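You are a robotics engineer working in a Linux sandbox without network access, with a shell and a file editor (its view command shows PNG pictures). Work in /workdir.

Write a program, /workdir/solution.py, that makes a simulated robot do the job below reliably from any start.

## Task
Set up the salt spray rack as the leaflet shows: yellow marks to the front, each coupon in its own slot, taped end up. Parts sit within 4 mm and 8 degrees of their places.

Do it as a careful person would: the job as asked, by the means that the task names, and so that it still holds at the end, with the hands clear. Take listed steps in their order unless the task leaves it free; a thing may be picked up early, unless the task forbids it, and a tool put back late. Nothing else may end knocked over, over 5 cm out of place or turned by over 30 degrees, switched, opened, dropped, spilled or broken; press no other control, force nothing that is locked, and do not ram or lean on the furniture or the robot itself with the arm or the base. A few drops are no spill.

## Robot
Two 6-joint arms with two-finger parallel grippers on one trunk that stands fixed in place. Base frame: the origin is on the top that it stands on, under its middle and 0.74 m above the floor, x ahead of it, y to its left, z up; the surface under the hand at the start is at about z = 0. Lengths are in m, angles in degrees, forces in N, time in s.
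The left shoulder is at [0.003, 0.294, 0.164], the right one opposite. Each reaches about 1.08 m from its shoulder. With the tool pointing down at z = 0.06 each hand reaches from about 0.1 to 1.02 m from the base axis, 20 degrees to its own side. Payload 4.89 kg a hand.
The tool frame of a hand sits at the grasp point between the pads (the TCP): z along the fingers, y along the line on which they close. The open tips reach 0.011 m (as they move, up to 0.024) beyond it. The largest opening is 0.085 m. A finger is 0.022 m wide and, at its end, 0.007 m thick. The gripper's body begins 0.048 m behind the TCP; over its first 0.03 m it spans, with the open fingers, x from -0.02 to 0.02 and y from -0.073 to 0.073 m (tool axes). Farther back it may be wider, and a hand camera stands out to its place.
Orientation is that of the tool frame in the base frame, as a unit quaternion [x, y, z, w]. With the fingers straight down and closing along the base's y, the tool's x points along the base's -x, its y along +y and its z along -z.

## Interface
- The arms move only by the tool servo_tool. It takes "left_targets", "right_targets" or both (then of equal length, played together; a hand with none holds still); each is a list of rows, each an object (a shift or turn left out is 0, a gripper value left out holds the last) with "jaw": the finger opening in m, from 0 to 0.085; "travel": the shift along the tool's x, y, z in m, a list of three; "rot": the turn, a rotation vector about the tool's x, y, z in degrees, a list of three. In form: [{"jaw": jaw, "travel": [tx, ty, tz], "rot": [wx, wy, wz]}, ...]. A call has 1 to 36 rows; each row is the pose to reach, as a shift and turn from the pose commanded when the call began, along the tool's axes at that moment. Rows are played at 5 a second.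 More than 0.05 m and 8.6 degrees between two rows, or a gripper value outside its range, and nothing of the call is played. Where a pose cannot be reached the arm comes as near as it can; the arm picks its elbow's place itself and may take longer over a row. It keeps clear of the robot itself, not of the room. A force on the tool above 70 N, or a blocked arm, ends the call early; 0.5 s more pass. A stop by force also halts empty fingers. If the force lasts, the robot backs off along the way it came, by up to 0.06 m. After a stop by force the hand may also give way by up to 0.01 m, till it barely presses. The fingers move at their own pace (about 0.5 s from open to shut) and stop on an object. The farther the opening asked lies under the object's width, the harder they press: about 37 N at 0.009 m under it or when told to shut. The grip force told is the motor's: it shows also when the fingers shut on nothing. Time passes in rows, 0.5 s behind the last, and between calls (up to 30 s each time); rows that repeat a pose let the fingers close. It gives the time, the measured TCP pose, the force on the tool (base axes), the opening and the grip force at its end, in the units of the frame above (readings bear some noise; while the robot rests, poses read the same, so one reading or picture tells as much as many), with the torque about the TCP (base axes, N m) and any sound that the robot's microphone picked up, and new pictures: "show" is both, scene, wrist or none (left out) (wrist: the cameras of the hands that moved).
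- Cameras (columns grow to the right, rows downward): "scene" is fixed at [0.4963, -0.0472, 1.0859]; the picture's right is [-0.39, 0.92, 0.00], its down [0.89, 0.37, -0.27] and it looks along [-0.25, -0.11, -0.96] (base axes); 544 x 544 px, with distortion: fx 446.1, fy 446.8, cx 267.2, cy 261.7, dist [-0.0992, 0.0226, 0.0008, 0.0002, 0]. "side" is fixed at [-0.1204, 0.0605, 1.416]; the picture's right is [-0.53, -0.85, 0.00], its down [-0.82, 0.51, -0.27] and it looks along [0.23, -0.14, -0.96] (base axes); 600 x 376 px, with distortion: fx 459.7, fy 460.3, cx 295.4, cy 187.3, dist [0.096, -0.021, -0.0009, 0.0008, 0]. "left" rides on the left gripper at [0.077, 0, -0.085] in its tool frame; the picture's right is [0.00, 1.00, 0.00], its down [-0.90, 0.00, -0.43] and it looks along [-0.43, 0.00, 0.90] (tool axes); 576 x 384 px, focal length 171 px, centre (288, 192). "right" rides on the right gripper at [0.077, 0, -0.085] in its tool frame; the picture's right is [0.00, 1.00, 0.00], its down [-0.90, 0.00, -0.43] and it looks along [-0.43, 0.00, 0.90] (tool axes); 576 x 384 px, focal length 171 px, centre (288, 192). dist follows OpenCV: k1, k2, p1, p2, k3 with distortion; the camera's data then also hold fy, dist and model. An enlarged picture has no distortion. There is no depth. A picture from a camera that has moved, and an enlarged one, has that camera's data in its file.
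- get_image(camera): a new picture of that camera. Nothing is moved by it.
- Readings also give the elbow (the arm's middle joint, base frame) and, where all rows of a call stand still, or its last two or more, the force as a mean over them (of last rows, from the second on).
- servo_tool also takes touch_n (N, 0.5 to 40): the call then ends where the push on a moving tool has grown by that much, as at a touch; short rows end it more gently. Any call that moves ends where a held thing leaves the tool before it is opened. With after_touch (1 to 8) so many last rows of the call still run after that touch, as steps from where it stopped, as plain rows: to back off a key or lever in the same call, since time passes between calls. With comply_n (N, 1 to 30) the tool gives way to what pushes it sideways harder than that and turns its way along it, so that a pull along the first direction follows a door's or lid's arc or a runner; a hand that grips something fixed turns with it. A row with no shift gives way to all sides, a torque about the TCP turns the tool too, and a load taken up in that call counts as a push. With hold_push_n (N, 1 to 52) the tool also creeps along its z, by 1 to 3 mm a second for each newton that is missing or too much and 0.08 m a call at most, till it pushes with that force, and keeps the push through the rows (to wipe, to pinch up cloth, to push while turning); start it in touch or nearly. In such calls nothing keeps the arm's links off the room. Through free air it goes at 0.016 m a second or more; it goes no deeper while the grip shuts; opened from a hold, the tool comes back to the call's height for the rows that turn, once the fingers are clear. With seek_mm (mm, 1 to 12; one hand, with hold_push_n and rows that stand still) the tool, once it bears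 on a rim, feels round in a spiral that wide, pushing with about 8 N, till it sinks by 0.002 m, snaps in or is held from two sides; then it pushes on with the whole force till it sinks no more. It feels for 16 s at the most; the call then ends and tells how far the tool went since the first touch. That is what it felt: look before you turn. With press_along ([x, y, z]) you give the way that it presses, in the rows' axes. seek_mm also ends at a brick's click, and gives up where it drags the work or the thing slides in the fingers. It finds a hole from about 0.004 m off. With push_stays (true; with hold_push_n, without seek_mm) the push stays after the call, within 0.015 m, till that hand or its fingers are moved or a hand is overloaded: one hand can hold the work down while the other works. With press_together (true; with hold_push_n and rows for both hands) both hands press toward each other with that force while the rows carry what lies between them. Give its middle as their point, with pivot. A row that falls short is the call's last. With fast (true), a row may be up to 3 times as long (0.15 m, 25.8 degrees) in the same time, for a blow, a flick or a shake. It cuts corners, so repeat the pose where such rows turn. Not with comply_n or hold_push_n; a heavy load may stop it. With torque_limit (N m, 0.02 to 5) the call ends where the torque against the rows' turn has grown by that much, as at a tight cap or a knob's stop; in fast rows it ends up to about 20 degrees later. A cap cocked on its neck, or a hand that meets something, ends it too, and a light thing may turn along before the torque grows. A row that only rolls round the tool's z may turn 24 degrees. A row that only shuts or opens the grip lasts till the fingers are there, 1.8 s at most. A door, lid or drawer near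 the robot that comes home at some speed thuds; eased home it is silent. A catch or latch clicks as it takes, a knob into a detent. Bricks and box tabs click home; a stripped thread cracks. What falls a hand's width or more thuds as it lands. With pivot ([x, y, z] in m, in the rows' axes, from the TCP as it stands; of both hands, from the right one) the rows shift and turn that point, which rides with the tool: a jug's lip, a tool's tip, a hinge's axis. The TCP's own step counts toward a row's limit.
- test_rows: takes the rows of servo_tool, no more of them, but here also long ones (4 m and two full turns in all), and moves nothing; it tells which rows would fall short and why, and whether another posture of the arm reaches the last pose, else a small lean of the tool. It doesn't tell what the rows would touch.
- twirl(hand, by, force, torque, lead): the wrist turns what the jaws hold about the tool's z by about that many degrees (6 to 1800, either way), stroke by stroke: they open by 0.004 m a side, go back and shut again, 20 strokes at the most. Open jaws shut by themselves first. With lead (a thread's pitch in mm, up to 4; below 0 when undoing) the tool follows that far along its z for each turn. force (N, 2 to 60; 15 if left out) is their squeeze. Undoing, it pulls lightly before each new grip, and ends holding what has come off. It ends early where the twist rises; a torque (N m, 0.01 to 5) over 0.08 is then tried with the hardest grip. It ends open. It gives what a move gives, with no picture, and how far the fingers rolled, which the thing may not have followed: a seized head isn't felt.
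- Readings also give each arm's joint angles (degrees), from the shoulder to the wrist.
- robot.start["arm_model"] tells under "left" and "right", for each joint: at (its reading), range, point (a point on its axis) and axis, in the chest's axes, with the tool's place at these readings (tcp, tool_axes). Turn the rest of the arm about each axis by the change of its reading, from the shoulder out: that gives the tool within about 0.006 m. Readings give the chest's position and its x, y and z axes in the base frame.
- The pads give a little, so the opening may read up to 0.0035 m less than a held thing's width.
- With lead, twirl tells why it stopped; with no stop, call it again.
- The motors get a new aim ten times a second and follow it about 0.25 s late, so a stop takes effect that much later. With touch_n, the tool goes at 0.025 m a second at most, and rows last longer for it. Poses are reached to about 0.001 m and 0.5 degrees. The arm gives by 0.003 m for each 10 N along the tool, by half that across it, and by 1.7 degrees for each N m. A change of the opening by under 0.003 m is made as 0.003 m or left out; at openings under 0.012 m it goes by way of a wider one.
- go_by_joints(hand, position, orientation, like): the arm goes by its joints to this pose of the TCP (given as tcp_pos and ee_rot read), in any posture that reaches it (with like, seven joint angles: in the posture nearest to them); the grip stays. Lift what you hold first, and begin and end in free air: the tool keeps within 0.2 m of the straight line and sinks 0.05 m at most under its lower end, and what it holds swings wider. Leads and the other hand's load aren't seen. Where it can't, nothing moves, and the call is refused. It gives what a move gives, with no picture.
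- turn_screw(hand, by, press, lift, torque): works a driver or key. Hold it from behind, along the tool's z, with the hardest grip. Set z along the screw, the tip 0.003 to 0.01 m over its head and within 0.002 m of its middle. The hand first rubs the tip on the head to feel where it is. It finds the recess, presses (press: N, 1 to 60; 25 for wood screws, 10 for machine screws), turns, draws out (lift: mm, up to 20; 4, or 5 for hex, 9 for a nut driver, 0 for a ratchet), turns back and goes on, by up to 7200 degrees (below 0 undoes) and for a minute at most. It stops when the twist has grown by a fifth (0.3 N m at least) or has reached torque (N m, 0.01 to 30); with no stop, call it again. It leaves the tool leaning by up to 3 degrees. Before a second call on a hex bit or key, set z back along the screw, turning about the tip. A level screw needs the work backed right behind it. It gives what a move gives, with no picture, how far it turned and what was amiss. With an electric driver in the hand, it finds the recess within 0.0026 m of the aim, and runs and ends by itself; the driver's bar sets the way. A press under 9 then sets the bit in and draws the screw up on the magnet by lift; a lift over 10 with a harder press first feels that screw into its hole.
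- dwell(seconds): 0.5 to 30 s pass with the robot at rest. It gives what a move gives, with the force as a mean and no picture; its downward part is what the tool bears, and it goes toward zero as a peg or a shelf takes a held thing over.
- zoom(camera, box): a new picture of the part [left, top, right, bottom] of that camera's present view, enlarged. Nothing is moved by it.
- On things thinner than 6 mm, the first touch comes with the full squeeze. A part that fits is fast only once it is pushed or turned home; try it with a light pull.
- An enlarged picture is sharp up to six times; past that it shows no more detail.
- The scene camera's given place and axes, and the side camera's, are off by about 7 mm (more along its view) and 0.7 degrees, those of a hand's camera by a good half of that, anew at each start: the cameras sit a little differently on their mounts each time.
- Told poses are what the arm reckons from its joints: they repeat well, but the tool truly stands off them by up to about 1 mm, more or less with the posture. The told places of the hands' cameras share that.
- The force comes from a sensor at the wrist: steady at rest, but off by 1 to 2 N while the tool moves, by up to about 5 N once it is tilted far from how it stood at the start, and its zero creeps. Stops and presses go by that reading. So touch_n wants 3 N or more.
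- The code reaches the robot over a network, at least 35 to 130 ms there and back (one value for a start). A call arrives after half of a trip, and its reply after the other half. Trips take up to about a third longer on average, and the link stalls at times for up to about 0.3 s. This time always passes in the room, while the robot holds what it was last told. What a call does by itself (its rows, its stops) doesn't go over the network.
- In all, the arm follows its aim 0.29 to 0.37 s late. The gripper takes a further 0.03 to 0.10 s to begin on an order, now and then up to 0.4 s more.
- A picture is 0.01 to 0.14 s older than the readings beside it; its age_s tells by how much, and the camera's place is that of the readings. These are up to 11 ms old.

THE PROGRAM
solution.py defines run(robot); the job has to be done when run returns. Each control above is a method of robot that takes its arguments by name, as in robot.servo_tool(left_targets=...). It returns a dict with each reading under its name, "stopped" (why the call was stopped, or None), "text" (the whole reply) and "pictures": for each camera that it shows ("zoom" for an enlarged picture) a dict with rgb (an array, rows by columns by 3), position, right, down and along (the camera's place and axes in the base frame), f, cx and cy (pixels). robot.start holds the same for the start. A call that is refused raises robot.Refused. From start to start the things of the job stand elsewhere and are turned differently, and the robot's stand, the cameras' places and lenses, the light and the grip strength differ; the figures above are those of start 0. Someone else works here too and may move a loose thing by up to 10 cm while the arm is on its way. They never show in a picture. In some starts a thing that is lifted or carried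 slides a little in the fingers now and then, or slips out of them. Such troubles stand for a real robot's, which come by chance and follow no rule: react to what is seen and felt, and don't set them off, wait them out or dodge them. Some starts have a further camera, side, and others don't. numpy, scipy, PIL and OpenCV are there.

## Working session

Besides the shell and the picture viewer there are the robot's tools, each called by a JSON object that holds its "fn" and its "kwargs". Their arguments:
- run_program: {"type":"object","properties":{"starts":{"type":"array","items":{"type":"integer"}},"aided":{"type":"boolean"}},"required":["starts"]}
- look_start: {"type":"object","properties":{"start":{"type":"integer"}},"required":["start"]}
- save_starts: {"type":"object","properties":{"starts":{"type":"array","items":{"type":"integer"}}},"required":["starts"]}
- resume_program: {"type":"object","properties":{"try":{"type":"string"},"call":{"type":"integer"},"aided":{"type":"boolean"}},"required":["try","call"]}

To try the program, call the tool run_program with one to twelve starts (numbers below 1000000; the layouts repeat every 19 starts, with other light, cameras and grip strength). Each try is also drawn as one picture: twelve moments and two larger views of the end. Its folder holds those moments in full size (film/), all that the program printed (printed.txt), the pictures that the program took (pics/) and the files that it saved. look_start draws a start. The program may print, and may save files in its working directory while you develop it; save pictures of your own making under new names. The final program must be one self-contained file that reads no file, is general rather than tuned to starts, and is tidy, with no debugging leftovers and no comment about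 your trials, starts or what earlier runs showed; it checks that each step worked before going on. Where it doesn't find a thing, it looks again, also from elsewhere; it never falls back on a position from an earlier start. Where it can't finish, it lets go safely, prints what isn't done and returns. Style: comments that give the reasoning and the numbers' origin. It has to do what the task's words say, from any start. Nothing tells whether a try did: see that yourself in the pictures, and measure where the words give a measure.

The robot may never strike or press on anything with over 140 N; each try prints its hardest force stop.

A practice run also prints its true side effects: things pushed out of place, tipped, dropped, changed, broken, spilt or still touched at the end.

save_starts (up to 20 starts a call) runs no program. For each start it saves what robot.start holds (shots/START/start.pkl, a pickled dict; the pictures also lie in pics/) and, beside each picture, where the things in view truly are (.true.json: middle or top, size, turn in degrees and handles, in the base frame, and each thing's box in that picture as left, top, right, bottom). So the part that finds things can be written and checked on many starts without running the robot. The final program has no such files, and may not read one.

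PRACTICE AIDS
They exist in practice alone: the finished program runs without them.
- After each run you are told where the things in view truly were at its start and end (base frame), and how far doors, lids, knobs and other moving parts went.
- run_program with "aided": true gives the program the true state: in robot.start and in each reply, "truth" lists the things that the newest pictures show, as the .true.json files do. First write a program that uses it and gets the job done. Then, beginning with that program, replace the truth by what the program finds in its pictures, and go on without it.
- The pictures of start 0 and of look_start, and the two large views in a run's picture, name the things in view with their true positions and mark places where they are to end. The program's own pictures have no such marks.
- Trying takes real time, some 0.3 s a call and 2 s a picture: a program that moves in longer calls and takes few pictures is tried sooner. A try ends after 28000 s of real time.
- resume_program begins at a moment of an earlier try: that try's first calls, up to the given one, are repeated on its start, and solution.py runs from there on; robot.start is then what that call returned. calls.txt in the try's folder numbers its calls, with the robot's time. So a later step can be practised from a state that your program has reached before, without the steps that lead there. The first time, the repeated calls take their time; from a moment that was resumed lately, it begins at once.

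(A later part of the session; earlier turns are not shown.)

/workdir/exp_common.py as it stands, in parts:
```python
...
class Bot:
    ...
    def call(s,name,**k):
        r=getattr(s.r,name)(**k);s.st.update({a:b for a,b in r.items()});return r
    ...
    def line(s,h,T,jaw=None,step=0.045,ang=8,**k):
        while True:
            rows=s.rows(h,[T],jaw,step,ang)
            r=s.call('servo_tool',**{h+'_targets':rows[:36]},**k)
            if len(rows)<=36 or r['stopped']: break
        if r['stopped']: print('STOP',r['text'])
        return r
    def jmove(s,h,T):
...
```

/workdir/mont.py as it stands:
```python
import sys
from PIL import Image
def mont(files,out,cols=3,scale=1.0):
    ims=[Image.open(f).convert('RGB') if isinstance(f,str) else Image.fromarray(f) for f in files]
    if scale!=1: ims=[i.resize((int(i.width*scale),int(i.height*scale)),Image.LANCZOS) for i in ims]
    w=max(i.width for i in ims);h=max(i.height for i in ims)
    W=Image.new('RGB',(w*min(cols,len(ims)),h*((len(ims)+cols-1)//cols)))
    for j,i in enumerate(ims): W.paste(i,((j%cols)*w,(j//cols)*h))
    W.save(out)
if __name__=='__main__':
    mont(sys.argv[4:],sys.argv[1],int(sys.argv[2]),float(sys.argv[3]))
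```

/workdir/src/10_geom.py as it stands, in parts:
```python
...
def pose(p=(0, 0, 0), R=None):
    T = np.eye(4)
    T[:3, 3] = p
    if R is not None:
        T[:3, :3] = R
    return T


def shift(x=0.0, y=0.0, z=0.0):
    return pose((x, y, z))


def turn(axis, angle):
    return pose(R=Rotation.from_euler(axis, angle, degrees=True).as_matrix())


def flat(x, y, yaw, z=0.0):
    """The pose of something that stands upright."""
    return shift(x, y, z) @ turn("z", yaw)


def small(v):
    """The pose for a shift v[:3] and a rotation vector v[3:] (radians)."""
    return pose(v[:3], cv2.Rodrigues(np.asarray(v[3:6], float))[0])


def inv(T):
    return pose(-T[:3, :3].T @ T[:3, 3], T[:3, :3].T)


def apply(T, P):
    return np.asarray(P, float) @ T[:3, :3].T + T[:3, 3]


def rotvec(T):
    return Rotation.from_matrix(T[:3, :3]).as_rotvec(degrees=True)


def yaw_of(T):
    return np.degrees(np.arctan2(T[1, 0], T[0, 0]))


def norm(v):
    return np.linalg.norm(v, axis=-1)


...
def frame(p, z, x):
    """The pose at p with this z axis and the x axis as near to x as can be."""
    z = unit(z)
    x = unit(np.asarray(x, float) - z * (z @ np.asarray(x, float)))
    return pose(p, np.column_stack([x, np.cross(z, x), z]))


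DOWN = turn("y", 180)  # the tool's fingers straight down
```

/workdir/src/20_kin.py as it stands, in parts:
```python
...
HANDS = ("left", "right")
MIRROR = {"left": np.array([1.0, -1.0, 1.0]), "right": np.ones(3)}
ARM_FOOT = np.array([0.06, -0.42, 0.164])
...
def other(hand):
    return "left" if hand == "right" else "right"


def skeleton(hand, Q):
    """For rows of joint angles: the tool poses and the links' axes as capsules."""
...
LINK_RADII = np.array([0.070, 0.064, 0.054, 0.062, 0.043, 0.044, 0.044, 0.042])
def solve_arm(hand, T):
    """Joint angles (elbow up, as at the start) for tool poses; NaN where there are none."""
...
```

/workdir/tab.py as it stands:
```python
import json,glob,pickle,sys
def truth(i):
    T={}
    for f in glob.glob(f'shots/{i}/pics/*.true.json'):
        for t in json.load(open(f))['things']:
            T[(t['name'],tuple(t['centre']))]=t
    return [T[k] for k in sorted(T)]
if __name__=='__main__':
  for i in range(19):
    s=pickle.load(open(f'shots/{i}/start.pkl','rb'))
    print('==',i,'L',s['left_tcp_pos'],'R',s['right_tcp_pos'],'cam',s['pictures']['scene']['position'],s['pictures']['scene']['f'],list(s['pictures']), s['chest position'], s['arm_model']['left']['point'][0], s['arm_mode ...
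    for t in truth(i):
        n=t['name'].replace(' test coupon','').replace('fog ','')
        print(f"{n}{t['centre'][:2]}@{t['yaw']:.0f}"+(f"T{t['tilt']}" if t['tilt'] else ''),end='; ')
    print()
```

View /workdir/v/a.png

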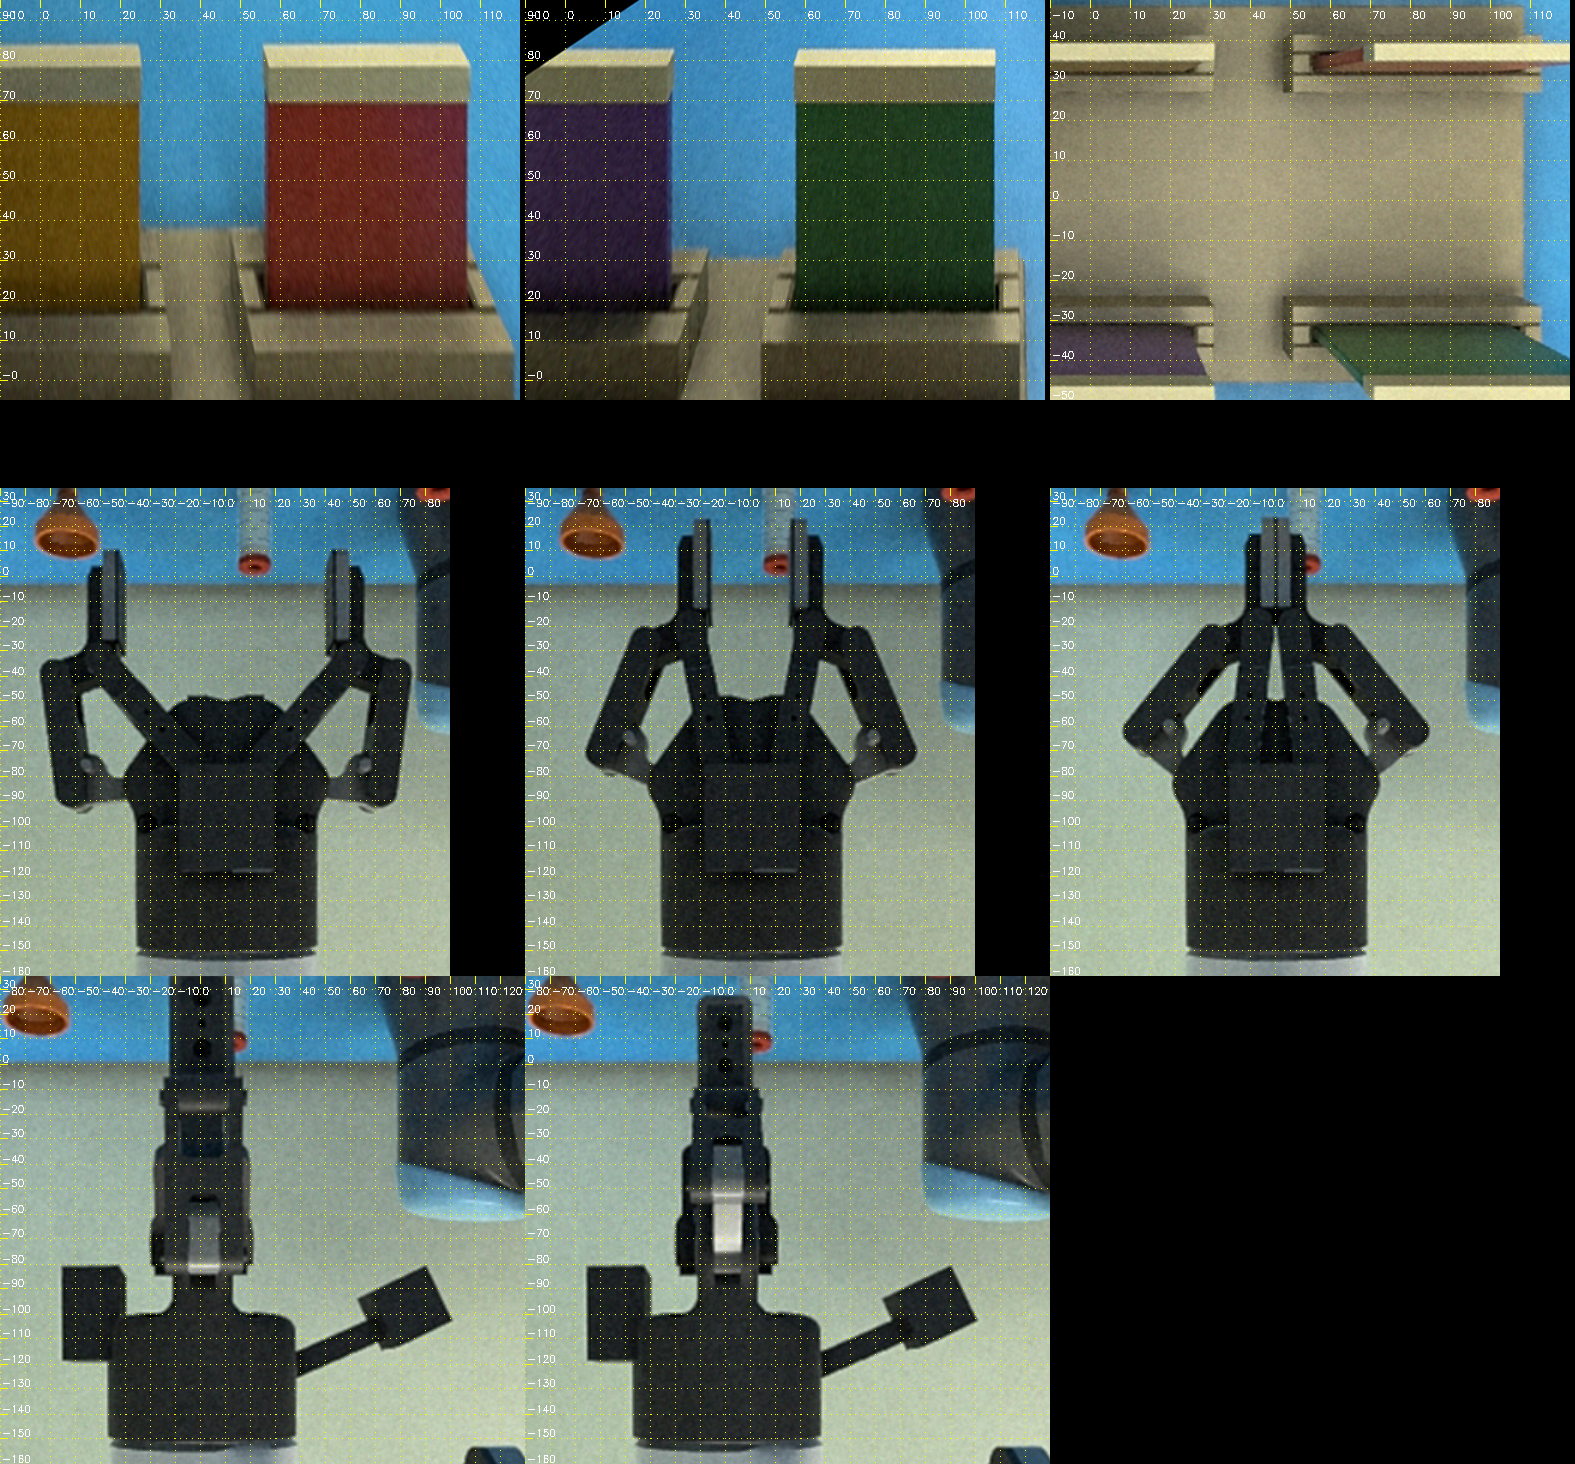

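View /workdir/v/b.png

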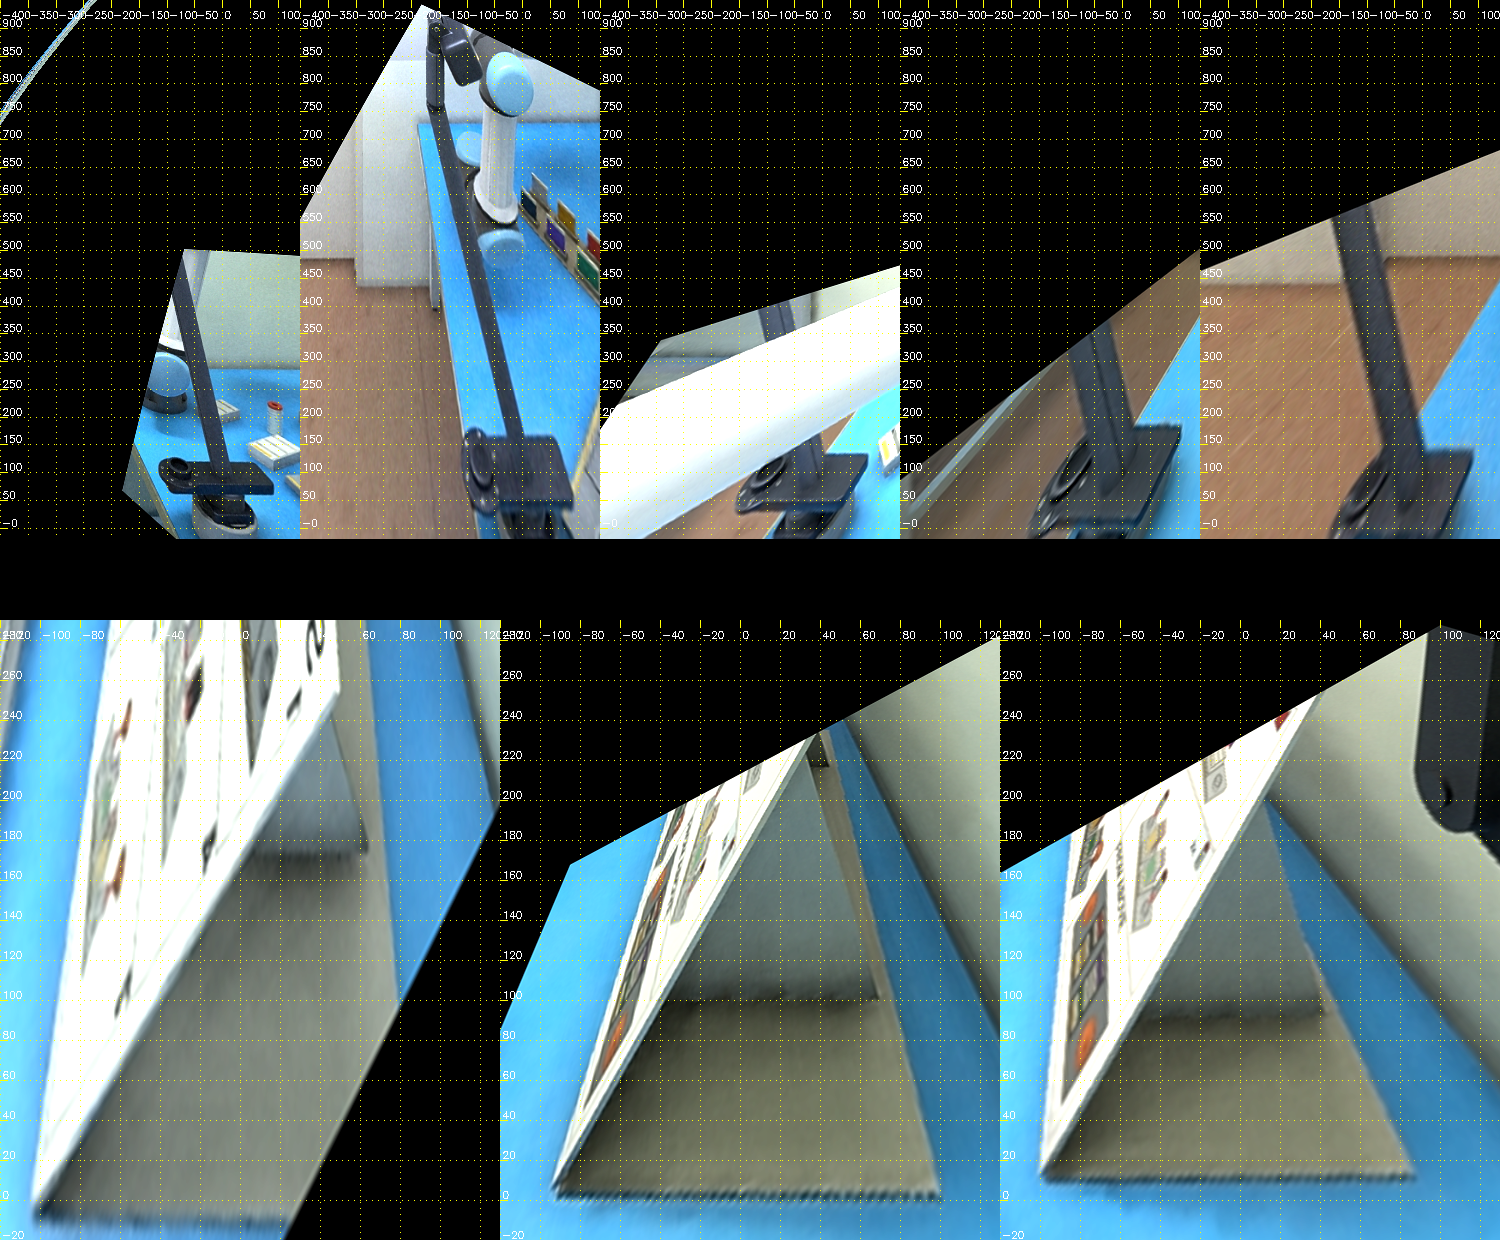

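```bash
cd /workdir; cat > src/30_solids.py <<'E'


# ------------------------------------------------------------------ solids
class Solid:
    """A box or an upright cylinder about the pose T, grown all round by `skin`."""

    def __init__(self, T, half, skin=0.0, round_=False):
        self.T, self.half, self.skin, self.round = T, np.asarray(half, float), skin, round_
        self.reach = np.abs(T[:3, :3]) @ self.half + skin

    def moved(self, T, skin=0.0):
        return Solid(T @ self.T, self.half, self.skin + skin, self.round)

    def distance(self, P):
        d = np.abs((P - self.T[:3, 3]) @ self.T[:3, :3])
        if self.round:
            d = np.stack([np.hypot(d[..., 0], d[..., 1]), d[..., 2]], -1) - self.half[1:]
        else:
            d = d - self.half
        return norm(np.maximum(d, 0)) + np.minimum(d.max(-1), 0) - self.skin

    def blocks(self, eye, P):
        """Which of the sight lines from `eye` to the points P pass through the solid."""
        a = (eye - self.T[:3, 3]) @ self.T[:3, :3]
        d = (P - eye) @ self.T[:3, :3] + 1e-12
        h = self.half + self.skin
        t = (np.stack([-h, h])[:, None] - a) / d
        near, far = t.min(0), t.max(0)
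        if self.round:
            A, B = np.sum(d[:, :2] ** 2, 1), d[:, :2] @ a[:2]
            root = B * B - A * (a[:2] @ a[:2] - h[0] ** 2)
            s = np.sqrt(np.maximum(root, 0))
            near[:, 0], far[:, 0] = (-B - s) / A, np.where(root > 0, (-B + s) / A, -1)
        return np.maximum(near.max(1), 0) < np.minimum(far.min(1), 1)


def box(x0, x1, y0, y1, z0, z1, skin=0.0):
    return Solid(shift((x0 + x1) / 2, (y0 + y1) / 2, (z0 + z1) / 2),
                 ((x1 - x0) / 2, (y1 - y0) / 2, (z1 - z0) / 2), skin)


def drum(r, z0, z1, x=0.0, y=0.0):
    return Solid(shift(x, y, (z0 + z1) / 2), (r, r, (z1 - z0) / 2), round_=True)


def rod(a, b, r):
    a, b = np.asarray(a, float), np.asarray(b, float)
    T = frame((a + b) / 2, b - a + 1e-9, (0.6, 0.7, 0.123))
    return Solid(T, (0, 0, norm(b - a) / 2), r, round_=True)


FAR = 0.05  # clearances are not told apart beyond this


def clearance(solids, P, r):
    """The least gap between the solids and spheres (P: n x m x 3, radii r), for each of the n."""
    r = np.broadcast_to(r, P.shape[:2])
    least = np.full(P.shape[:2], FAR)
    low, high = (P - r[..., None]).min(0) - FAR, (P + r[..., None]).max(0) + FAR
    for s in solids:
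        m = np.all((s.T[:3, 3] + s.reach > low) & (s.T[:3, 3] - s.reach < high), 1)
        if m.any():
            least[:, m] = np.minimum(least[:, m], s.distance(P[:, m]) - r[:, m])
    return least.min(1)


# ------------------------------------------------------------------ the robot's body
# The camera mast between the arms (foot, plate, pole, head), measured in pictures.
MAST = [drum(0.048, 0, 0.08), box(-0.118, 0.078, -0.028, 0.028, 0.07, 0.112),
        rod((-0.005, 0, 0.10), (-0.155, 0, 0.75), 0.024), box(-0.19, -0.05, -0.10, 0.10, 0.75, 0.97)]
FOOT = {hand: drum(0.078, 0, 0.10, *(ARM_FOOT * MIRROR[hand])[:2]) for hand in HANDS}
OPEN = 0.085


def tip_reach(jaw):
    """How far the tips stand beyond the TCP: they swing on links 57.5 mm long."""
    return np.sqrt(0.0575 ** 2 - (0.037 - (OPEN - jaw) / 2) ** 2) - 0.033


def hand_spheres(jaw):
    """The gripper as spheres (x, y, z, r in the tool frame); the first PADS are the fingers."""
    w, t = jaw / 2, tip_reach(jaw)
    knuckle = np.array([w + 0.024, t - 0.052])
    corner = np.array([np.interp(jaw, [0, 0.032, OPEN], v)
                       for v in ([0.052, 0.058, 0.062], [-0.062, -0.070, -0.084])])
    side = [(x, w + 0.0036, t - 0.0036, 0.0036) for x in (-0.0078, 0, 0.0078)]
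    side += [(x, w + 0.0068, t - z, 0.0068) for x in (-0.005, 0.005)
             for z in (0.012, 0.019, 0.026, 0.033)]
    pads = [(x, s * y, z, r) for s in (-1, 1) for x, y, z, r in side]
    side = [(x, w + y, t - z, 0.008) for x in (-0.0065, 0.0065)
            for y, z in ((0.008, 0.043), (0.016, 0.051), (0.024, 0.051))]
    side += [(0, *(knuckle + k * (corner - knuckle)), 0.015) for k in (0.3, 0.65, 1)]
    side += [(x, 0.013 + k * (w - 0.006), -0.078 + k * (t + 0.032), 0.008)
             for x in (-0.012, 0.012) for k in (0.5, 0.75)]
    side += [(0, 0.015, -0.068, 0.022), (0, 0.028, -0.088, 0.022),   # palm
             (-0.041, 0.008, -0.094, 0.019), (-0.041, 0.008, -0.110, 0.019)]  # box at its back
    rest = [(x, s * y, z, r) for s in (-1, 1) for x, y, z, r in side]
    rest += [(0, 0, -0.128, 0.044), (0.052, 0, -0.114, 0.012), (0.081, 0, -0.098, 0.024)]  # camera
    return np.array(pads + rest)


PADS = 22
# The links that move, as spheres strung along their capsules.
_STRUNG = [(i, t) for i, n in enumerate((0, 5, 12, 5, 14, 6, 5, 5)) for t in np.linspace(0, 1, n)]
LINK_OF, ALONG = np.array([i for i, _ in _STRUNG]), np.array([t for _, t in _STRUNG])


def link_spheres(links):
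    a, b = links[:, LINK_OF, 0], links[:, LINK_OF, 1]
    return a + ALONG[:, None] * (b - a), LINK_RADII[LINK_OF]


def carried(T, spheres):
    return spheres[:, :3] @ T[:, :3, :3].transpose(0, 2, 1) + T[:, None, :3, 3], spheres[:, 3]


def to_links(links, which, P, r):
    """The least gap between spheres and some links of the same arm, posture by posture."""
    least = np.full(len(P), FAR)
    for i in which:
        a, d = links[:, i, :1], links[:, i, 1:] - links[:, i, :1]
        t = np.clip(np.sum((P - a) * d, -1) / np.sum(d * d, -1), 0, 1)
        least = np.minimum(least, (norm(P - a - t[..., None] * d) - r).min(1) - LINK_RADII[i])
    return least


def arm_solids(hand, q, spheres, skin=0.0):
    """An arm with its gripper, as an obstacle for the other arm or for a camera."""
    T, links = skeleton(hand, q)
    solids = [rod(a, b, r + skin) for (a, b), r in zip(links[0], LINK_RADII)]
    return solids + [Solid(T[0] @ shift(*s[:3]), (0, 0, 0), s[3] + skin, True) for s in spheres]
E
cat > chk4.py <<'E'
from dev import *
exec(''.join(open(f'src/{f}.py').read() for f in('10_geom','20_kin','30_solids')))
L=pickle.load(open('runs/003_start12/e1.pkl','rb'))
for l in L:
    if l['tag'] in('comb','coll'):
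        q=np.delete(l['q'],2);T,links=skeleton('right',q);H=carried(T,hand_spheres(.085));P,r=link_spheres(links)
        print(q,[round(float(to_links(links,[i],*H)[0]),3) for i in(0,1,2,4)],[round(float(to_links(links,[i],P[:,LINK_OF>=5],r[LINK_OF>=5])[0]),3) for i in(0,1,2)])
E
python3 chk4.py
cat > e2.py <<'E'

def run(robot):
    import pickle
    b=Bot(robot);rng=np.random.default_rng(1);out=[]
    b.line('left',shift(z=0.35-b.T('left')[2,3])@b.T('left'));b.line('right',shift(z=0.35-b.T('right')[2,3])@b.T('right'))
    b.jmove('left',shift(0.45,0.45,0.35)@DOWN)
    # steadiness of told tool and camera
    for p,y in(((.4,-.2,.3),0),((.3,.0,.2),60),((.35,-.4,.2),-70),((.2,-.05,.2),150)):
        b.jmove('right',shift(*p)@turn('z',y)@DOWN)
        for k in range(3):
            r=b.call('servo_tool',right_targets=[{}],show='wrist') if k==2 else b.call('get_image',camera='right')
            pc=r['pictures']['right'];C=pose(pc['position'],np.column_stack([pc['right'],pc['down'],pc['along']]));D=inv(b.T('right'))@C
            F=skeleton('right',np.delete(b.st['right_joint angles'],2))[0][0]
            print(k,b.T('right')[:3,3],C[:3,3],D[:3,3].round(4),(inv(F)@C)[:3,3].round(4),Rotation.from_matrix(D[:3,:3]).as_euler('ZXY',degrees=True).round(2),sorted(r)[:3])
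            b.call('dwell',seconds=.5)
    b.jmove('right',shift(.3,-.2,.3)@DOWN)
    T0=b.T('right');n=0
    while n<260:
        if n<180: p=[rng.uniform(-.05,.32),rng.uniform(-.62,-.1),rng.uniform(.03,.16)]
        elif n<220: p=[rng.uniform(-.05,.16),rng.uniform(-.15,.15),rng.uniform(.03,.16)]
        else: p=[rng.uniform(.05,.3),rng.uniform(.15,.4),rng.uniform(.03,.16)]
        T=shift(*p)@small([0,0,0,*rng.normal(0,.25,2),0])@turn('z',rng.uniform(-180,180))@DOWN
        q=solve_arm('right',T)
        if np.isnan(q).any(): continue
        _,links=skeleton('right',q);H=carried(T[None],hand_spheres(.085));P,r=link_spheres(links)
        ol=arm_solids('left',np.delete(b.st['left_joint angles'],2),hand_spheres(.085))
        c=[to_links(links,[0,1,2,4],*H)[0],to_links(links,[0,1,2],P[:,LINK_OF>=5],r[LINK_OF>=5])[0],min(clearance(MAST,*H)[0],clearance(MAST,P,r)[0]),min(clearance(ol,*H)[0],clearance(ol,P,r)[0])]
        if not -0.02<min(c)<0.045: continue
        up=solve_arm('right',shift(z=.15)@T)
        if np.isnan(up).any(): continue
        Ts=list(skeleton('right',np.linspace(solve_arm('right',T0)[0],up[0],12)[1:])[0])+[shift(z=.1)@T,shift(z=.05)@T,T]
        rows=[dict(travel=(inv(T0)@A)[:3,3].tolist(),rot=rotvec(inv(T0)@A).tolist()) for A in Ts]
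        try: r=robot.test_rows(right_targets=rows)
        except robot.Refused as e: print('refused',e);n+=1;continue
        out.append((T,q,c,{k:v for k,v in r.items() if k!='pictures'}));n+=1
    pickle.dump(out,open('e2.pkl','wb'))
E
cat src/10_geom.py src/20_kin.py src/30_solids.py exp_common.py e2.py > solution.py
```

```text
[ 37.8  -7.4 131.  110.6 102.4 -42.9] [0.05, 0.05, 0.05, 0.05] [0.05, 0.05, 0.05]
[ 19.9 -27.6 143.9 117.3  87.6 -62.3] [0.05, 0.05, 0.05, 0.05] [0.05, 0.05, 0.05]
[ 23.6 -31.7 145.8 120.5  93.9  31.6] [0.05, 0.05, 0.05, 0.05] [0.05, 0.05, 0.05]
[ 19.3 -28.5 143.6 113.8  92.  117.3] [0.05, 0.05, 0.05, 0.05] [0.05, 0.05, 0.05]
[ 35.3 -12.9 130.9 105.8 102.6 134.4] [0.05, 0.05, 0.05, 0.05] [0.05, 0.05, 0.05]
[   9.3  -25.4  138.   102.6   82.  -141.5] [0.05, 0.05, 0.05, 0.05] [0.05, 0.05, 0.05]
[ -24.1  -58.   142.2   77.6   68.3 -107.4] [0.05, 0.01, 0.029, 0.05] [0.05, 0.05, 0.05]
[-20.3 -10.2 125.7  89.3  99.3 -18.4] [0.05, 0.05, 0.05, 0.05] [0.05, 0.05, 0.05]
[ -7.1 -43.1 143.2 102.1 107.4  82.5] [0.05, 0.05, 0.05, 0.05] [0.05, 0.05, 0.05]
[-10.5 -20.1 129.1  91.6 104.5 141.8] [0.05, 0.05, 0.05, 0.05] [0.05, 0.05, 0.05]
```

{"fn": "run_program", "kwargs": {"starts": [12], "aided": true}}

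```text
start 12: the program ran to its end; ended at 56 s after 295 calls; force stops 0; side effects: none; picture: runs/004_start12/film.png
truly, at the start (base frame, m): salt rack base middle [0.254, 0.025, 0.017], turned -89.0 degrees; brass test coupon middle [0.349, 0.354, 0.042], turned -77.0 degrees; black test coupon middle [0.264, 0.419, 0.042], turned -77.0 degrees; red test coupon middle [0.367, 0.274, 0.042], turned -77.0 degrees; green test coupon middle [0.301, 0.259, 0.042], turned -77.0 degrees; nickel test coupon middle [0.331, 0.434, 0.042], turned -77.0 degrees; purple test coupon middle [0.283, 0.339, 0.042], turned -77.0 degrees; slotted comb middle [0.253, -0.208, 0.013], turned 172.0 degrees; fog collector middle [0.137, -0.292, 0.038], turned -56.0 degrees; fog funnel middle [0.44, 0.051, 0.036], turned -42.0 degrees; slotted comb middle [0.43, -0.083, 0.013], turned -22.0 degrees; fog collector middle [0.27, -0.422, 0.038], turned -171.0 degrees; fog funnel middle [0.437, -0.383, 0.036], turned 124.0 degrees; leaflet middle [0.628, -0.001, 0.133], turned -89.0 degrees; funnel rest middle [0.41, -0.26, 0.017], turned -90.0 degrees
truly, at the end (base frame, m): salt rack base middle [0.254, 0.025, 0.017], turned -89.0 degrees; brass test coupon middle [0.349, 0.354, 0.042], turned -77.0 degrees; black test coupon middle [0.264, 0.419, 0.042], turned -77.0 degrees; red test coupon middle [0.367, 0.274, 0.042], turned -77.0 degrees; green test coupon middle [0.301, 0.259, 0.042], turned -77.0 degrees; nickel test coupon middle [0.331, 0.434, 0.042], turned -77.0 degrees; purple test coupon middle [0.283, 0.339, 0.042], turned -77.0 degrees; slotted comb middle [0.253, -0.208, 0.013], turned 172.0 degrees; fog collector middle [0.137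, -0.292, 0.038], turned -56.0 degrees; fog funnel middle [0.44, 0.051, 0.036], turned -42.0 degrees; slotted comb middle [0.43, -0.083, 0.013], turned -22.0 degrees; fog collector middle [0.27, -0.422, 0.038], turned -171.0 degrees; fog funnel middle [0.437, -0.383, 0.036], turned 124.0 degrees; funnel rest middle [0.41, -0.26, 0.017], turned -90.0 degrees; coupon stand middle [0.316, 0.346, 0.01], turned -77.0 degrees; leaflet middle [0.628, -0.001, 0.133], turned -89.0 degrees
558e+01 -4.000e-02] ['chest axes', 'chest position', 'left_contact_force']
0 [0.2996 0.0004 0.2003] [ 0.2608 -0.0664  0.2853] [ 0.0776 -0.0004 -0.0847] [ 0.0773 -0.0002 -0.0852] [ 89.97 -25.6   -0.  ] ['pictures', 'stopped', 'taken']
1 [0.2998 0.0005 0.2006] [ 0.261  -0.0666  0.2853] [ 0.0777 -0.0004 -0.0845] [ 0.0773 -0.0001 -0.0846] [ 90.06 -25.6    0.  ] ['pictures', 'stopped', 'taken']
2 [0.2998 0.0005 0.2006] [ 0.261  -0.0666  0.2853] [ 0.0777 -0.0004 -0.0845] [ 0.0773 -0.0001 -0.0846] [ 90.06 -25.6    0.  ] ['chest axes', 'chest position', 'left_contact_force']
short (np.float64(0.0020346989949376103), np.float64(0.460749984318657)) time_s: 20.2
left_tcp_pos: [0.4501, 0.45, 0.3503]
left_ee_rot: [-0.001, 1.0, 0.001, 0.001]
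left_contact_force: [0.7, 0.2, -0.2]
left_torque: [-0.01, 0.08, -0.01]
left_gripper_width: 0.0851
left_grasp_force: 0.1
left_joint angles: [-24.4, -17.0, 0.0, 103.8, 86.9, 90.0, -24.4]
left_elbow: [-0.0501, 0.362, 0.5709]
right_tcp_pos: [0.3518, -0.3997, 0.1991]
right_ee_rot: [0.572, 0.82, 0.002, -0.003]
right_contact_force: [0.9, 0.4, 0.4]
right_torque: [-0.06, 0.12, 0.01]
right_gripper_width: 0.0851
right_grasp_force: 0.0
right_joint angles: [-23.5, -31.5, 0.0, 134.0, 102.2, 89.7, 46.3]
right_elbow: [-0.1409, -0.3251, 0.5262]
right joints allow a turn about the tool's z of: [120.0, -220.0]
chest position: [0.0, -0.0, 0.164]
chest axes: [[1.0, 0.0, 0.0], [0.0, 1.0, 0.0], [0.0, 0.0, 1.0]]
0 [ 0.3518 -0.3997  0.1991] [ 0.3253 -0.3287  0.2845] [ 0.0764 -0.0004 -0.0849] [ 0.0761 -0.0005 -0.0849] [ 9.004e+01 -2.557e+01  2.000e-02] ['pictures', 'stopped', 'taken']
1 [ 0.3519 -0.3996  0.1991] [ 0.3254 -0.3285  0.2844] [ 0.0764 -0.0004 -0.0848] [ 0.0766 -0.0004 -0.0846] [ 9.004e+01 -2.557e+01  4.000e-02] ['pictures', 'stopped', 'taken']
2 [ 0.3519 -0.3996  0.1991] [ 0.3254 -0.3285  0.2844] [ 0.0764 -0.0004 -0.0848] [ 0.0766 -0.0004 -0.0846] [ 9.004e+01 -2.557e+01  4.000e-02] ['chest axes', 'chest position', 'left_contact_force']
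0 [ 0.2006 -0.0496  0.2004] [ 0.2665 -0.0887  0.2856] [ 0.077   0.0007 -0.0849] [ 0.0764  0.0008 -0.0849] [ 9.000e+01 -2.547e+01 -4.000e-02] ['pictures', 'stopped', 'taken']
1 [ 0.2007 -0.0497  0.2004] [ 0.2666 -0.089   0.2855] [ 0.0769  0.0007 -0.085 ] [ 0.0771  0.0004 -0.0851] [ 89.88 -25.42  -0.09] ['pictures', 'stopped', 'taken']
2 [ 0.2007 -0.0497  0.2004] [ 0.2666 -0.089   0.2855] [ 0.0769  0.0007 -0.085 ] [ 0.0771  0.0004 -0.0851] [ 89.88 -25.42  -0.09] ['chest axes', 'chest position', 'left_contact_force']
```

```bash
cd /workdir; head -5 runs/004*/printed.txt; python3 - <<'E'
from dev import *
O=pickle.load(open('runs/004_start12/e2.pkl','rb'));print(len(O));print(O[0][3]);
from collections import Counter
import re
print(Counter(re.sub(r'[-\d.]+','#',o[3]['text'])[:260] for o in O).most_common(6))
for k in range(4):
    S=sorted([(round(min(o[2])*1e3),int('short' in o[3]['text'] and 'no row' not in o[3]['text'].lower())) for o in O if np.argmin(o[2])==k]);print(k,' '.join(f"{a}{'X' if b else ''}" for a,b in S))
E
```

```text
0 [ 0.4002 -0.2004  0.2996] [ 0.3229 -0.201   0.3842] [ 0.0771 -0.0006 -0.0848] [ 0.0775 -0.0005 -0.0847] [ 9.006e+01 -2.553e+01 -1.000e-02] ['pictures', 'stopped', 'taken']
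1 [ 0.4003 -0.2002  0.2995] [ 0.3232 -0.2008  0.3843] [ 0.0771 -0.0006 -0.0848] [ 0.0766 -0.0009 -0.0849] [ 9.003e+01 -2.557e+01 -4.000e-02] ['pictures', 'stopped', 'taken']
2 [ 0.4003 -0.2002  0.2996] [ 0.3232 -0.2008  0.3843] [ 0.0771 -0.0006 -0.0847] [ 0.077  -0.0004 -0.0849] [ 9.004e+01 -2.558e+01 -4.000e-02] ['chest axes', 'chest position', 'left_contact_force']
0 [0.2996 0.0004 0.2003] [ 0.2608 -0.0664  0.2853] [ 0.0776 -0.0004 -0.0847] [ 0.0773 -0.0002 -0.0852] [ 89.97 -25.6   -0.  ] ['pictures', 'stopped', 'taken']
1 [0.2998 0.0005 0.2006] [ 0.261  -0.0666  0.2853] [ 0.0777 -0.0004 -0.0845] [ 0.0773 -0.0001 -0.0846] [ 90.06 -25.6    0.  ] ['pictures', 'stopped', 'taken']
260
{'stopped': None, 'text': 'every row is in reach', 'every row is in reach': '', 'truth': [{'name': 'salt rack base', 'centre': [0.254, 0.025, 0.017], 'size': [0.31, 0.13, 0.034], 'yaw': -89.0, 'tilt': 0, 'foot_top_z': [0.0, 0.034]}, {'name': 'brass test coupon', 'centre': [0.349, 0.354, 0.042], 'size': [0.05, 0.003, 0.075], 'yaw': -77.0, 'tilt': 0, 'foot_top_z': [0.004, 0.079]}, {'name': 'black test coupon', 'centre': [0.264, 0.419, 0.042], 'size': [0.05, 0.003, 0.075], 'yaw': -77.0, 'tilt': 0, 'foot_top_z': [0.004, 0.079]}, {'name': 'red test coupon', 'centre': [0.367, 0.274, 0.042], 'size': [0.05, 0.003, 0.075], 'yaw': -77.0, 'tilt': 0, 'foot_top_z': [0.004, 0.079]}, {'name': 'green test coupon', 'centre': [0.301, 0.259, 0.042], 'size': [0.05, 0.003, 0.075], 'yaw': -77.0, 'tilt': 0, 'foot_top_z': [0.004, 0.079]}, {'name': 'nickel test coupon', 'centre': [0.331, 0.434, 0.042], 'size': [0.05, 0.003, 0.075], 'yaw': -77.0, 'tilt': 0, 'foot_top_z': [0.004, 0.079]}, {'name': 'purple test coupon', 'centre': [0.283, 0.339, 0.042], 'size': [0.05, 0.003, 0.075], 'yaw': -77.0, 'tilt': 0, 'foot_top_z':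 [0.004, 0.079]}, {'name': 'slotted comb', 'centre': [0.253, -0.208, 0.013], 'size': [0.058, 0.1, 0.026], 'yaw': 172.0, 'tilt': 0, 'foot_top_z': [0.0, 0.026]}, {'name': 'fog collector', 'centre': [0.137, -0.292, 0.038], 'size': [0.032, 0.032, 0.075], 'yaw': -56.0, 'tilt': 0, 'foot_top_z': [0.0, 0.075]}, {'name': 'fog funnel', 'centre': [0.44, 0.051, 0.036], 'size': [0.056, 0.055, 0.072], 'yaw': -42.0, 'tilt': 0, 'foot_top_z': [0.0, 0.072]}, {'name': 'slotted comb', 'centre': [0.43, -0.083, 0.013], 'size': [0.058, 0.1, 0.026], 'yaw': -22.0, 'tilt': 0, 'foot_top_z': [0.0, 0.026]}, {'name': 'fog collector', 'centre': [0.27, -0.422, 0.038], 'size': [0.032, 0.032, 0.075], 'yaw': -171.0, 'tilt': 0, 'foot_top_z': [0.0, 0.075]}, {'name': 'fog funnel', 'centre': [0.437, -0.383, 0.036], 'size': [0.056, 0.055, 0.072], 'yaw': 124.0, 'tilt': 0, 'foot_top_z': [0.0, 0.072]}, {'name': 'funnel rest', 'centre': [0.41, -0.26, 0.017], 'size': [0.13, 0.044, 0.034], 'yaw': -90.0, 'tilt': 0, 'foot_top_z': [0.0, 0.034]}, {'name': 'coupon stand', 'centre': [0.316, 0.346, 0.01], 'size': [0.23, 0.1, 0.02], 'yaw': -77.0, 'tilt': 0, 'foot_top_z': [0.0, 0.02]}, {'name': 'leaflet', 'centre': [0.628, -0.001, 0.133], 'size': [0.42, 0.193, 0.265], 'yaw': -89.0, 'tilt': 0, 'foot_top_z': [0.0, 0.265]}]}
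[('every row is in reach', 111), ("right hand would fall short: row # (row #: the arm would meet the robot's body; short by # m and # degrees; no clear posture reaches the last pose from here; it does with the tool turned by [#, #, #] degrees about the base axes)", 33), ("right hand would fall short: row #, # (row #: the arm would meet the robot's body; short by # m and # degrees; no clear posture reaches the last pose from here; it does with the tool turned by [#, #, #] degrees about the base axes)", 23), ('right hand would fall short: row #, # (row #: the arm would meet the other arm; short by # m and # degrees; no clear posture reaches the last pose from here; it does with the tool turned by [#, #, #] degrees about the base axes)', 12), ('right hand would fall short: row #, #, #, #, # (row #: joint # at its end (# is at the shoulder); short by # m and # degrees; another posture of the arm reaches the last pose)', 8), ('right hand would fall short: row #, #, #, # (row #: joint # at its end (# is at the shoulder); short by # m and # degrees; another posture of the arm reaches the last pose)', 7)]
0 -18X -18X -18X -17X -17X -17X -16X -16X -14X -14X -13X -13X -13X -12X -12X -12X -10X -10X -10X -9X -7X -6X -5X -5X -5X -4X -4X -3X -3X -3X -3X -2X -1X -1X -1X 0X 1X 1X 2X 2X 4 5X 6 6X 6X 8X 8X 9X 10X 12 12X 12X 12X 14X 15X 16X 16X 18 18 18 20 20X 20X 21 21 21X 23 23X 23X 24 24 24X 24X 25 25 25 27 28 28 30 30 31 31 31 32X 33 34 35 35 37 38 40 41 41 41 41 42 43 43X
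1 3X 3X 4X 4X 5X 6X 8X 9X 10X 10X 13X 13X 13X 14X 14X 14X 15 16 17X 18 20 20 20X 21 22 22 23X 25 25 25X 27 28 30X 31 31X 32 32X 33 33 36 36 36 37 39 40 41 44X
2 -19X -18X -18X -17X -16X -16X -14 -14X -13X -13X -12X -12X -11 -10X -10X -10X -10X -10X -9X -8 -7 -7X -6 -4 -4 2 2 2 5 7 7 7X 9 11 11 12 12X 13X 14 15X 18 18X 19 20 20 21 21 22 24 24 28 28 29 29 29X 30 30 30 30X 32 33X 34 35 36X 38 38 39 40 41 41X 45
3 -19X -19X -19X -18X -17X -17X -17X -17X -13X -13X -12X -12X -9X -7X -6X -3X 1X 2X 3X 3X 3X 4X 6X 8 8X 9X 9X 11X 12 12X 20X 20X 24 24 24X 30 31 32X 33X 36 36X 39 44
```

```bash
cd /workdir; cat > feas.py <<'E'
from dev import *
import sys,time
exec(''.join(open(f'src/{f}.py').read() for f in('10_geom','20_kin','30_solids')))
SOL={'comb':[box(-.029,.029,-.05,.05,0,.026)],'coupon':[box(-.025,.025,-.002,.002,0,.075)],'collector':[drum(.016,0,.075)],
'funnel':[drum(.028,.055,.072),drum(.02,.04,.055),drum(.01,0,.04)],'stand':[box(-.115,.115,-.05,.05,0,.02)],'rest':[box(-.065,.065,-.022,.022,0,.034)],
'base':[box(-.155,.155,-.065,.065,0,.018),box(-.078,.078,-.055,.055,0,.025),drum(.0215,0,.034,.125),drum(.0215,0,.034,-.125)],
'leaflet':[box(-.21,.21,0,.05,0,.3).moved(shift(0,-.0965,.003)@turn('x',-30)),box(-.21,.21,-.097,.097,0,.006),box(-.15,.15,0,.097,0,.22)]}
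def layout(i):
    W=[];rest=None
    for t in truth(i):
        k=[k for k in('stand','coupon','comb','collector','rest','funnel','base','leaflet') if k in t['name']][0]
        if k=='stand': continue
        W.append(dict(k=k,name=t['name'].split()[0],T=flat(*t['centre'][:2],t['yaw'],t['foot_top_z'][0])))
        if k=='rest': rest=t['centre']
    c=[w['T'] for w in W if w['k']=='coupon'];W.append(dict(k='stand',name='',T=flat(*np.mean([x[:2,3] for x in c],0),yaw_of(c[0]))))
    rest={14:(.36,-.21),10:(.41,-.26)}.get(i,rest)
    return W,(rest[0]+.33,rest[1]+.96,rest[1]-.375)
def clear(hand,Ts,jaw,sol,lim):
    Ts=np.array(Ts);Q=solve_arm(hand,Ts);ok=~np.isnan(Q[:,0]);out=np.full(len(Ts),-1.)
    if not ok.any(): return out
    T,links=skeleton(hand,Q[ok]);H,hr=carried(T,hand_spheres(jaw));P,r=link_spheres(links)
    A,ar=np.concatenate([H,P],1),np.concatenate([hr,r])
    c=clearance(sol+[FOOT[other(hand)].moved(np.eye(4),.02),rod(ARM_FOOT*MIRROR[other(hand)],ARM_FOOT*MIRROR[other(hand)]+[0,0,.02],.1)]+[m.moved(np.eye(4),.008) for m in MAST],A,ar)
    c=np.minimum(c,np.min([(A[...,2]-ar).min(1)-.002,(lim[0]-A[...,0]-ar).min(1),(lim[1]-A[...,1]-ar).min(1),(A[...,1]-ar-lim[2]).min(1)],0))
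    c=np.minimum(c,np.minimum(to_links(links,[0,1,2,4],H,hr),to_links(links,[0,1,2],P[:,LINK_OF>=5],r[LINK_OF>=5]))-.025)
    out[ok]=c;return out
def grasps(k):
    if k=='comb': return [(('w',p,f),shift(0,0,.012+.0196*np.cos(np.radians(p))+.011*abs(np.sin(np.radians(p))))@turn('z',90+f)@turn('y',p)@DOWN,.07) for p in(-30,-15,0,15,30) for f in(0,180)]
    if k=='coupon': return [(('e',p,f),shift(0,0,.07)@turn('z',90+f)@turn('y',p)@DOWN,.06) for p in(-50,-35,-20,-10,0,10,20,35,50) for f in(0,180)]+[(('f',p,f),shift(0,0,.075)@turn('z',f)@turn('y',p)@DOWN,.015) for p in(-40,-20,0,20,40) for f in(0,180)]
    if k=='collector': return [(('r',p,0),shift(0,0,.07)@turn('y',p)@DOWN,.048) for p in(-45,-30,-15,0,15,30,45)]
    if k=='funnel': return [(('r',p,0),shift(0,0,.073)@turn('y',p)@DOWN,.072) for p in(-30,-15,0,15,30)]
SYM={'comb':[0],'coupon':[0,180],'collector':range(0,360,20),'funnel':range(0,360,20)}
def ends(hand,k,T,sol,lim):
    out=[]
    for name,G,jaw in grasps(k):
        Ts=[T@turn('z',s)@shift(z=h)@G for s in SYM[k] for h in(0,.03,.07)]
        out.append(clear(hand,Ts,jaw,sol,lim).reshape(-1,3).min(1).max())
    return np.array(out)
def check(W,lim,verbose=True):
    B=[w for w in W if w['k']=='base'][0]['T'];steps=[];res=[]
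    by=lambda k:sorted([w for w in W if w['k']==k],key=lambda w:apply(inv(B),w['T'][:3,3])[0])
    for w,s in zip(by('comb'),(-1,1)): steps.append((w,B@shift(s*.044,0,.018)))
    for n,(s,j) in dict(red=(-1,1),purple=(1,1),black=(-1,0),nickel=(1,0),brass=(-1,-1),green=(1,-1)).items():
        steps.append(([w for w in W if w['name']==n][0],B@shift(s*.044,j*.03-.0036,.024)@turn('x',-20)))
    for w,s in zip(by('collector'),(-1,1)): steps.append((w,B@shift(s*.125,0,.018)))
    for w,s in zip(by('funnel'),(-1,1)): steps.append((w,B@shift(s*.125,0,.066)))
    for w,G in steps:
        sol=[s.moved(o['T'],.01 if o['k']=='leaflet' else 0) for o in W if o is not w for s in SOL[o['k']]]
        o={}
        for h in HANDS:
            a,b=ends(h,w['k'],w['T'],sol,lim),ends(h,w['k'],G,sol,lim);c=np.minimum(a,b)
            pen=np.array([abs(g[0][1])*1e-5+(g[0][0]=='f')*.002 for g in grasps(w['k'])]);j=np.argmax(np.minimum(c,.006)-pen)
            o[h]=(c[j],grasps(w['k'])[j][0],a.max(),b.max())
        best=max(HANDS,key=lambda h:min(o[h][0],.006)-abs(o[h][1][1])*1e-5-(o[h][1][0]=='f')*.002)
        s=f"{w['k'][:4]}:{best[0]}{o[best][1][0]}{o[best][1][1]}"+('*' if min(o[h][0] for h in HANDS)>.003 else '')
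        if o[best][0]<.003: s+=' !!'+str({h:np.round([o[h][0],o[h][2],o[h][3]],3).tolist() for h in HANDS})
        res.append(s);w['T']=G
    return res
if __name__=='__main__':
  for i in range(19):
    print(i,' '.join(check(*layout(i))))
E
time python3 feas.py
```

```text
0 comb:rw0* comb:rw0 coup:le0* coup:re0* coup:re0 coup:re0 coup:re0* coup:re0* coll:lr0* coll:rr0* funn:lr0* funn:lr-30
1 comb:lw0* comb:lw0* coup:le0* coup:le0* coup:le0 coup:le0 coup:le0* coup:le0* coll:rr0* coll:lr0* funn:lr0* funn:lr0*
2 comb:rw-15 comb:lw-30 coup:le0* coup:re0* coup:rf-20 coup:re0* coup:le0* coup:le0* coll:rr0* coll:rr0* funn:lr0* funn:rr0*
3 comb:lw0* comb:rw0* coup:le0* coup:re0* coup:le-10* coup:le0* coup:le0* coup:re0* coll:lr0* coll:lr0* funn:lr0* funn:lr0*
4 comb:lw0* comb:lw0* coup:le0* coup:le0* coup:le0 coup:le0 coup:le0* coup:re0* coll:lr0* coll:lr0* funn:lr0* funn:lr-15
5 comb:rw30 !!{'left': [-0.017, -0.017, 0.009], 'right': [-0.017, -0.017, 0.009]} comb:lw0* coup:le0* coup:re0* coup:re0* coup:le0* coup:le0* coup:re0* coll:rr0* coll:rr-15* funn:lr0* funn:lr0*
6 comb:lw-15* comb:lw0* coup:le0* coup:le0* coup:re0* coup:le0* coup:le0* coup:le0* coll:lr0* coll:rr0* funn:rr0* funn:lr-15*
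7 comb:lw0* comb:lw-15* coup:le0* coup:le0* coup:le0* coup:le0* coup:le0* coup:le0* coll:lr0* coll:rr0* funn:rr0* funn:lr0*
8 comb:rw0* comb:lw0* coup:re0* coup:re0* coup:le-20* coup:le0* coup:re-10* coup:re0* coll:rr0* coll:lr0* funn:lr0 funn:lr0*
9 comb:lw0* comb:lw0* coup:le-10* coup:re-10 coup:re-35 !!{'left': [-0.03, -0.03, 0.017], 'right': [-0.013, -0.013, 0.017]} coup:re0* coup:re0* coup:le0* coll:lr-30 coll:lr0* funn:lr0* funn:lr0*
10 comb:lw0* comb:lw-15 coup:le0* coup:le0* coup:le0* coup:le0* coup:le0* coup:le0* coll:lr0* coll:lr0* funn:lr0* funn:lr0*
11 comb:lw0* comb:rw0 coup:le0* coup:le0* coup:le0* coup:le0* coup:le0* coup:le0* coll:lr0* coll:lr-15* funn:lr0* funn:rr0*
12 comb:lw0* comb:lw0* coup:le0* coup:re0* coup:re0* coup:le0* coup:le0* coup:le0* coll:lr-15* coll:lr0* funn:lr0* funn:lr0*
13 comb:lw0* comb:lw0* coup:le0* coup:le0* coup:le0 coup:le0 coup:le0* coup:re0* coll:lr0* coll:lr0* funn:lr0* funn:lr0*
14 comb:lw-15* comb:lw0* coup:re-10* coup:le-35 coup:le-35 coup:le-20 coup:re10* coup:re0* coll:lr0* coll:lr0* funn:lr0* funn:lr0*
15 comb:lw0* comb:lw0 coup:le0* coup:le0* coup:re0* coup:le0* coup:le0* coup:le0* coll:rr-15* coll:rr-30* funn:lr0* funn:lr0*
16 comb:lw0* comb:lw0* coup:le0* coup:re0* coup:rf-20 coup:re-10* coup:le0* coup:le0* coll:lr0* coll:lr-30 funn:rr0* funn:rr0
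17 comb:lw15 !!{'left': [-0.005, 0.005, 0.009], 'right': [-0.014, -0.014, 0.009]} comb:rw0* coup:re-35 !!{'left': [-0.015, 0.025, -0.015], 'right': [-0.002, 0.025, -0.002]} coup:le-35* coup:le-50 coup:le-35 coup:le-35* coup:re-10* coll:rr0* coll:lr0* funn:rr0* funn:rr0
18 comb:lw-15* comb:lw0* coup:le0* coup:re0* coup:le-10* coup:le0 coup:le0* coup:le0* coll:lr0* coll:lr0* funn:lr0* funn:lr0*
real	0m22.457s
user	0m22.508s
sys	0m0.048s
```

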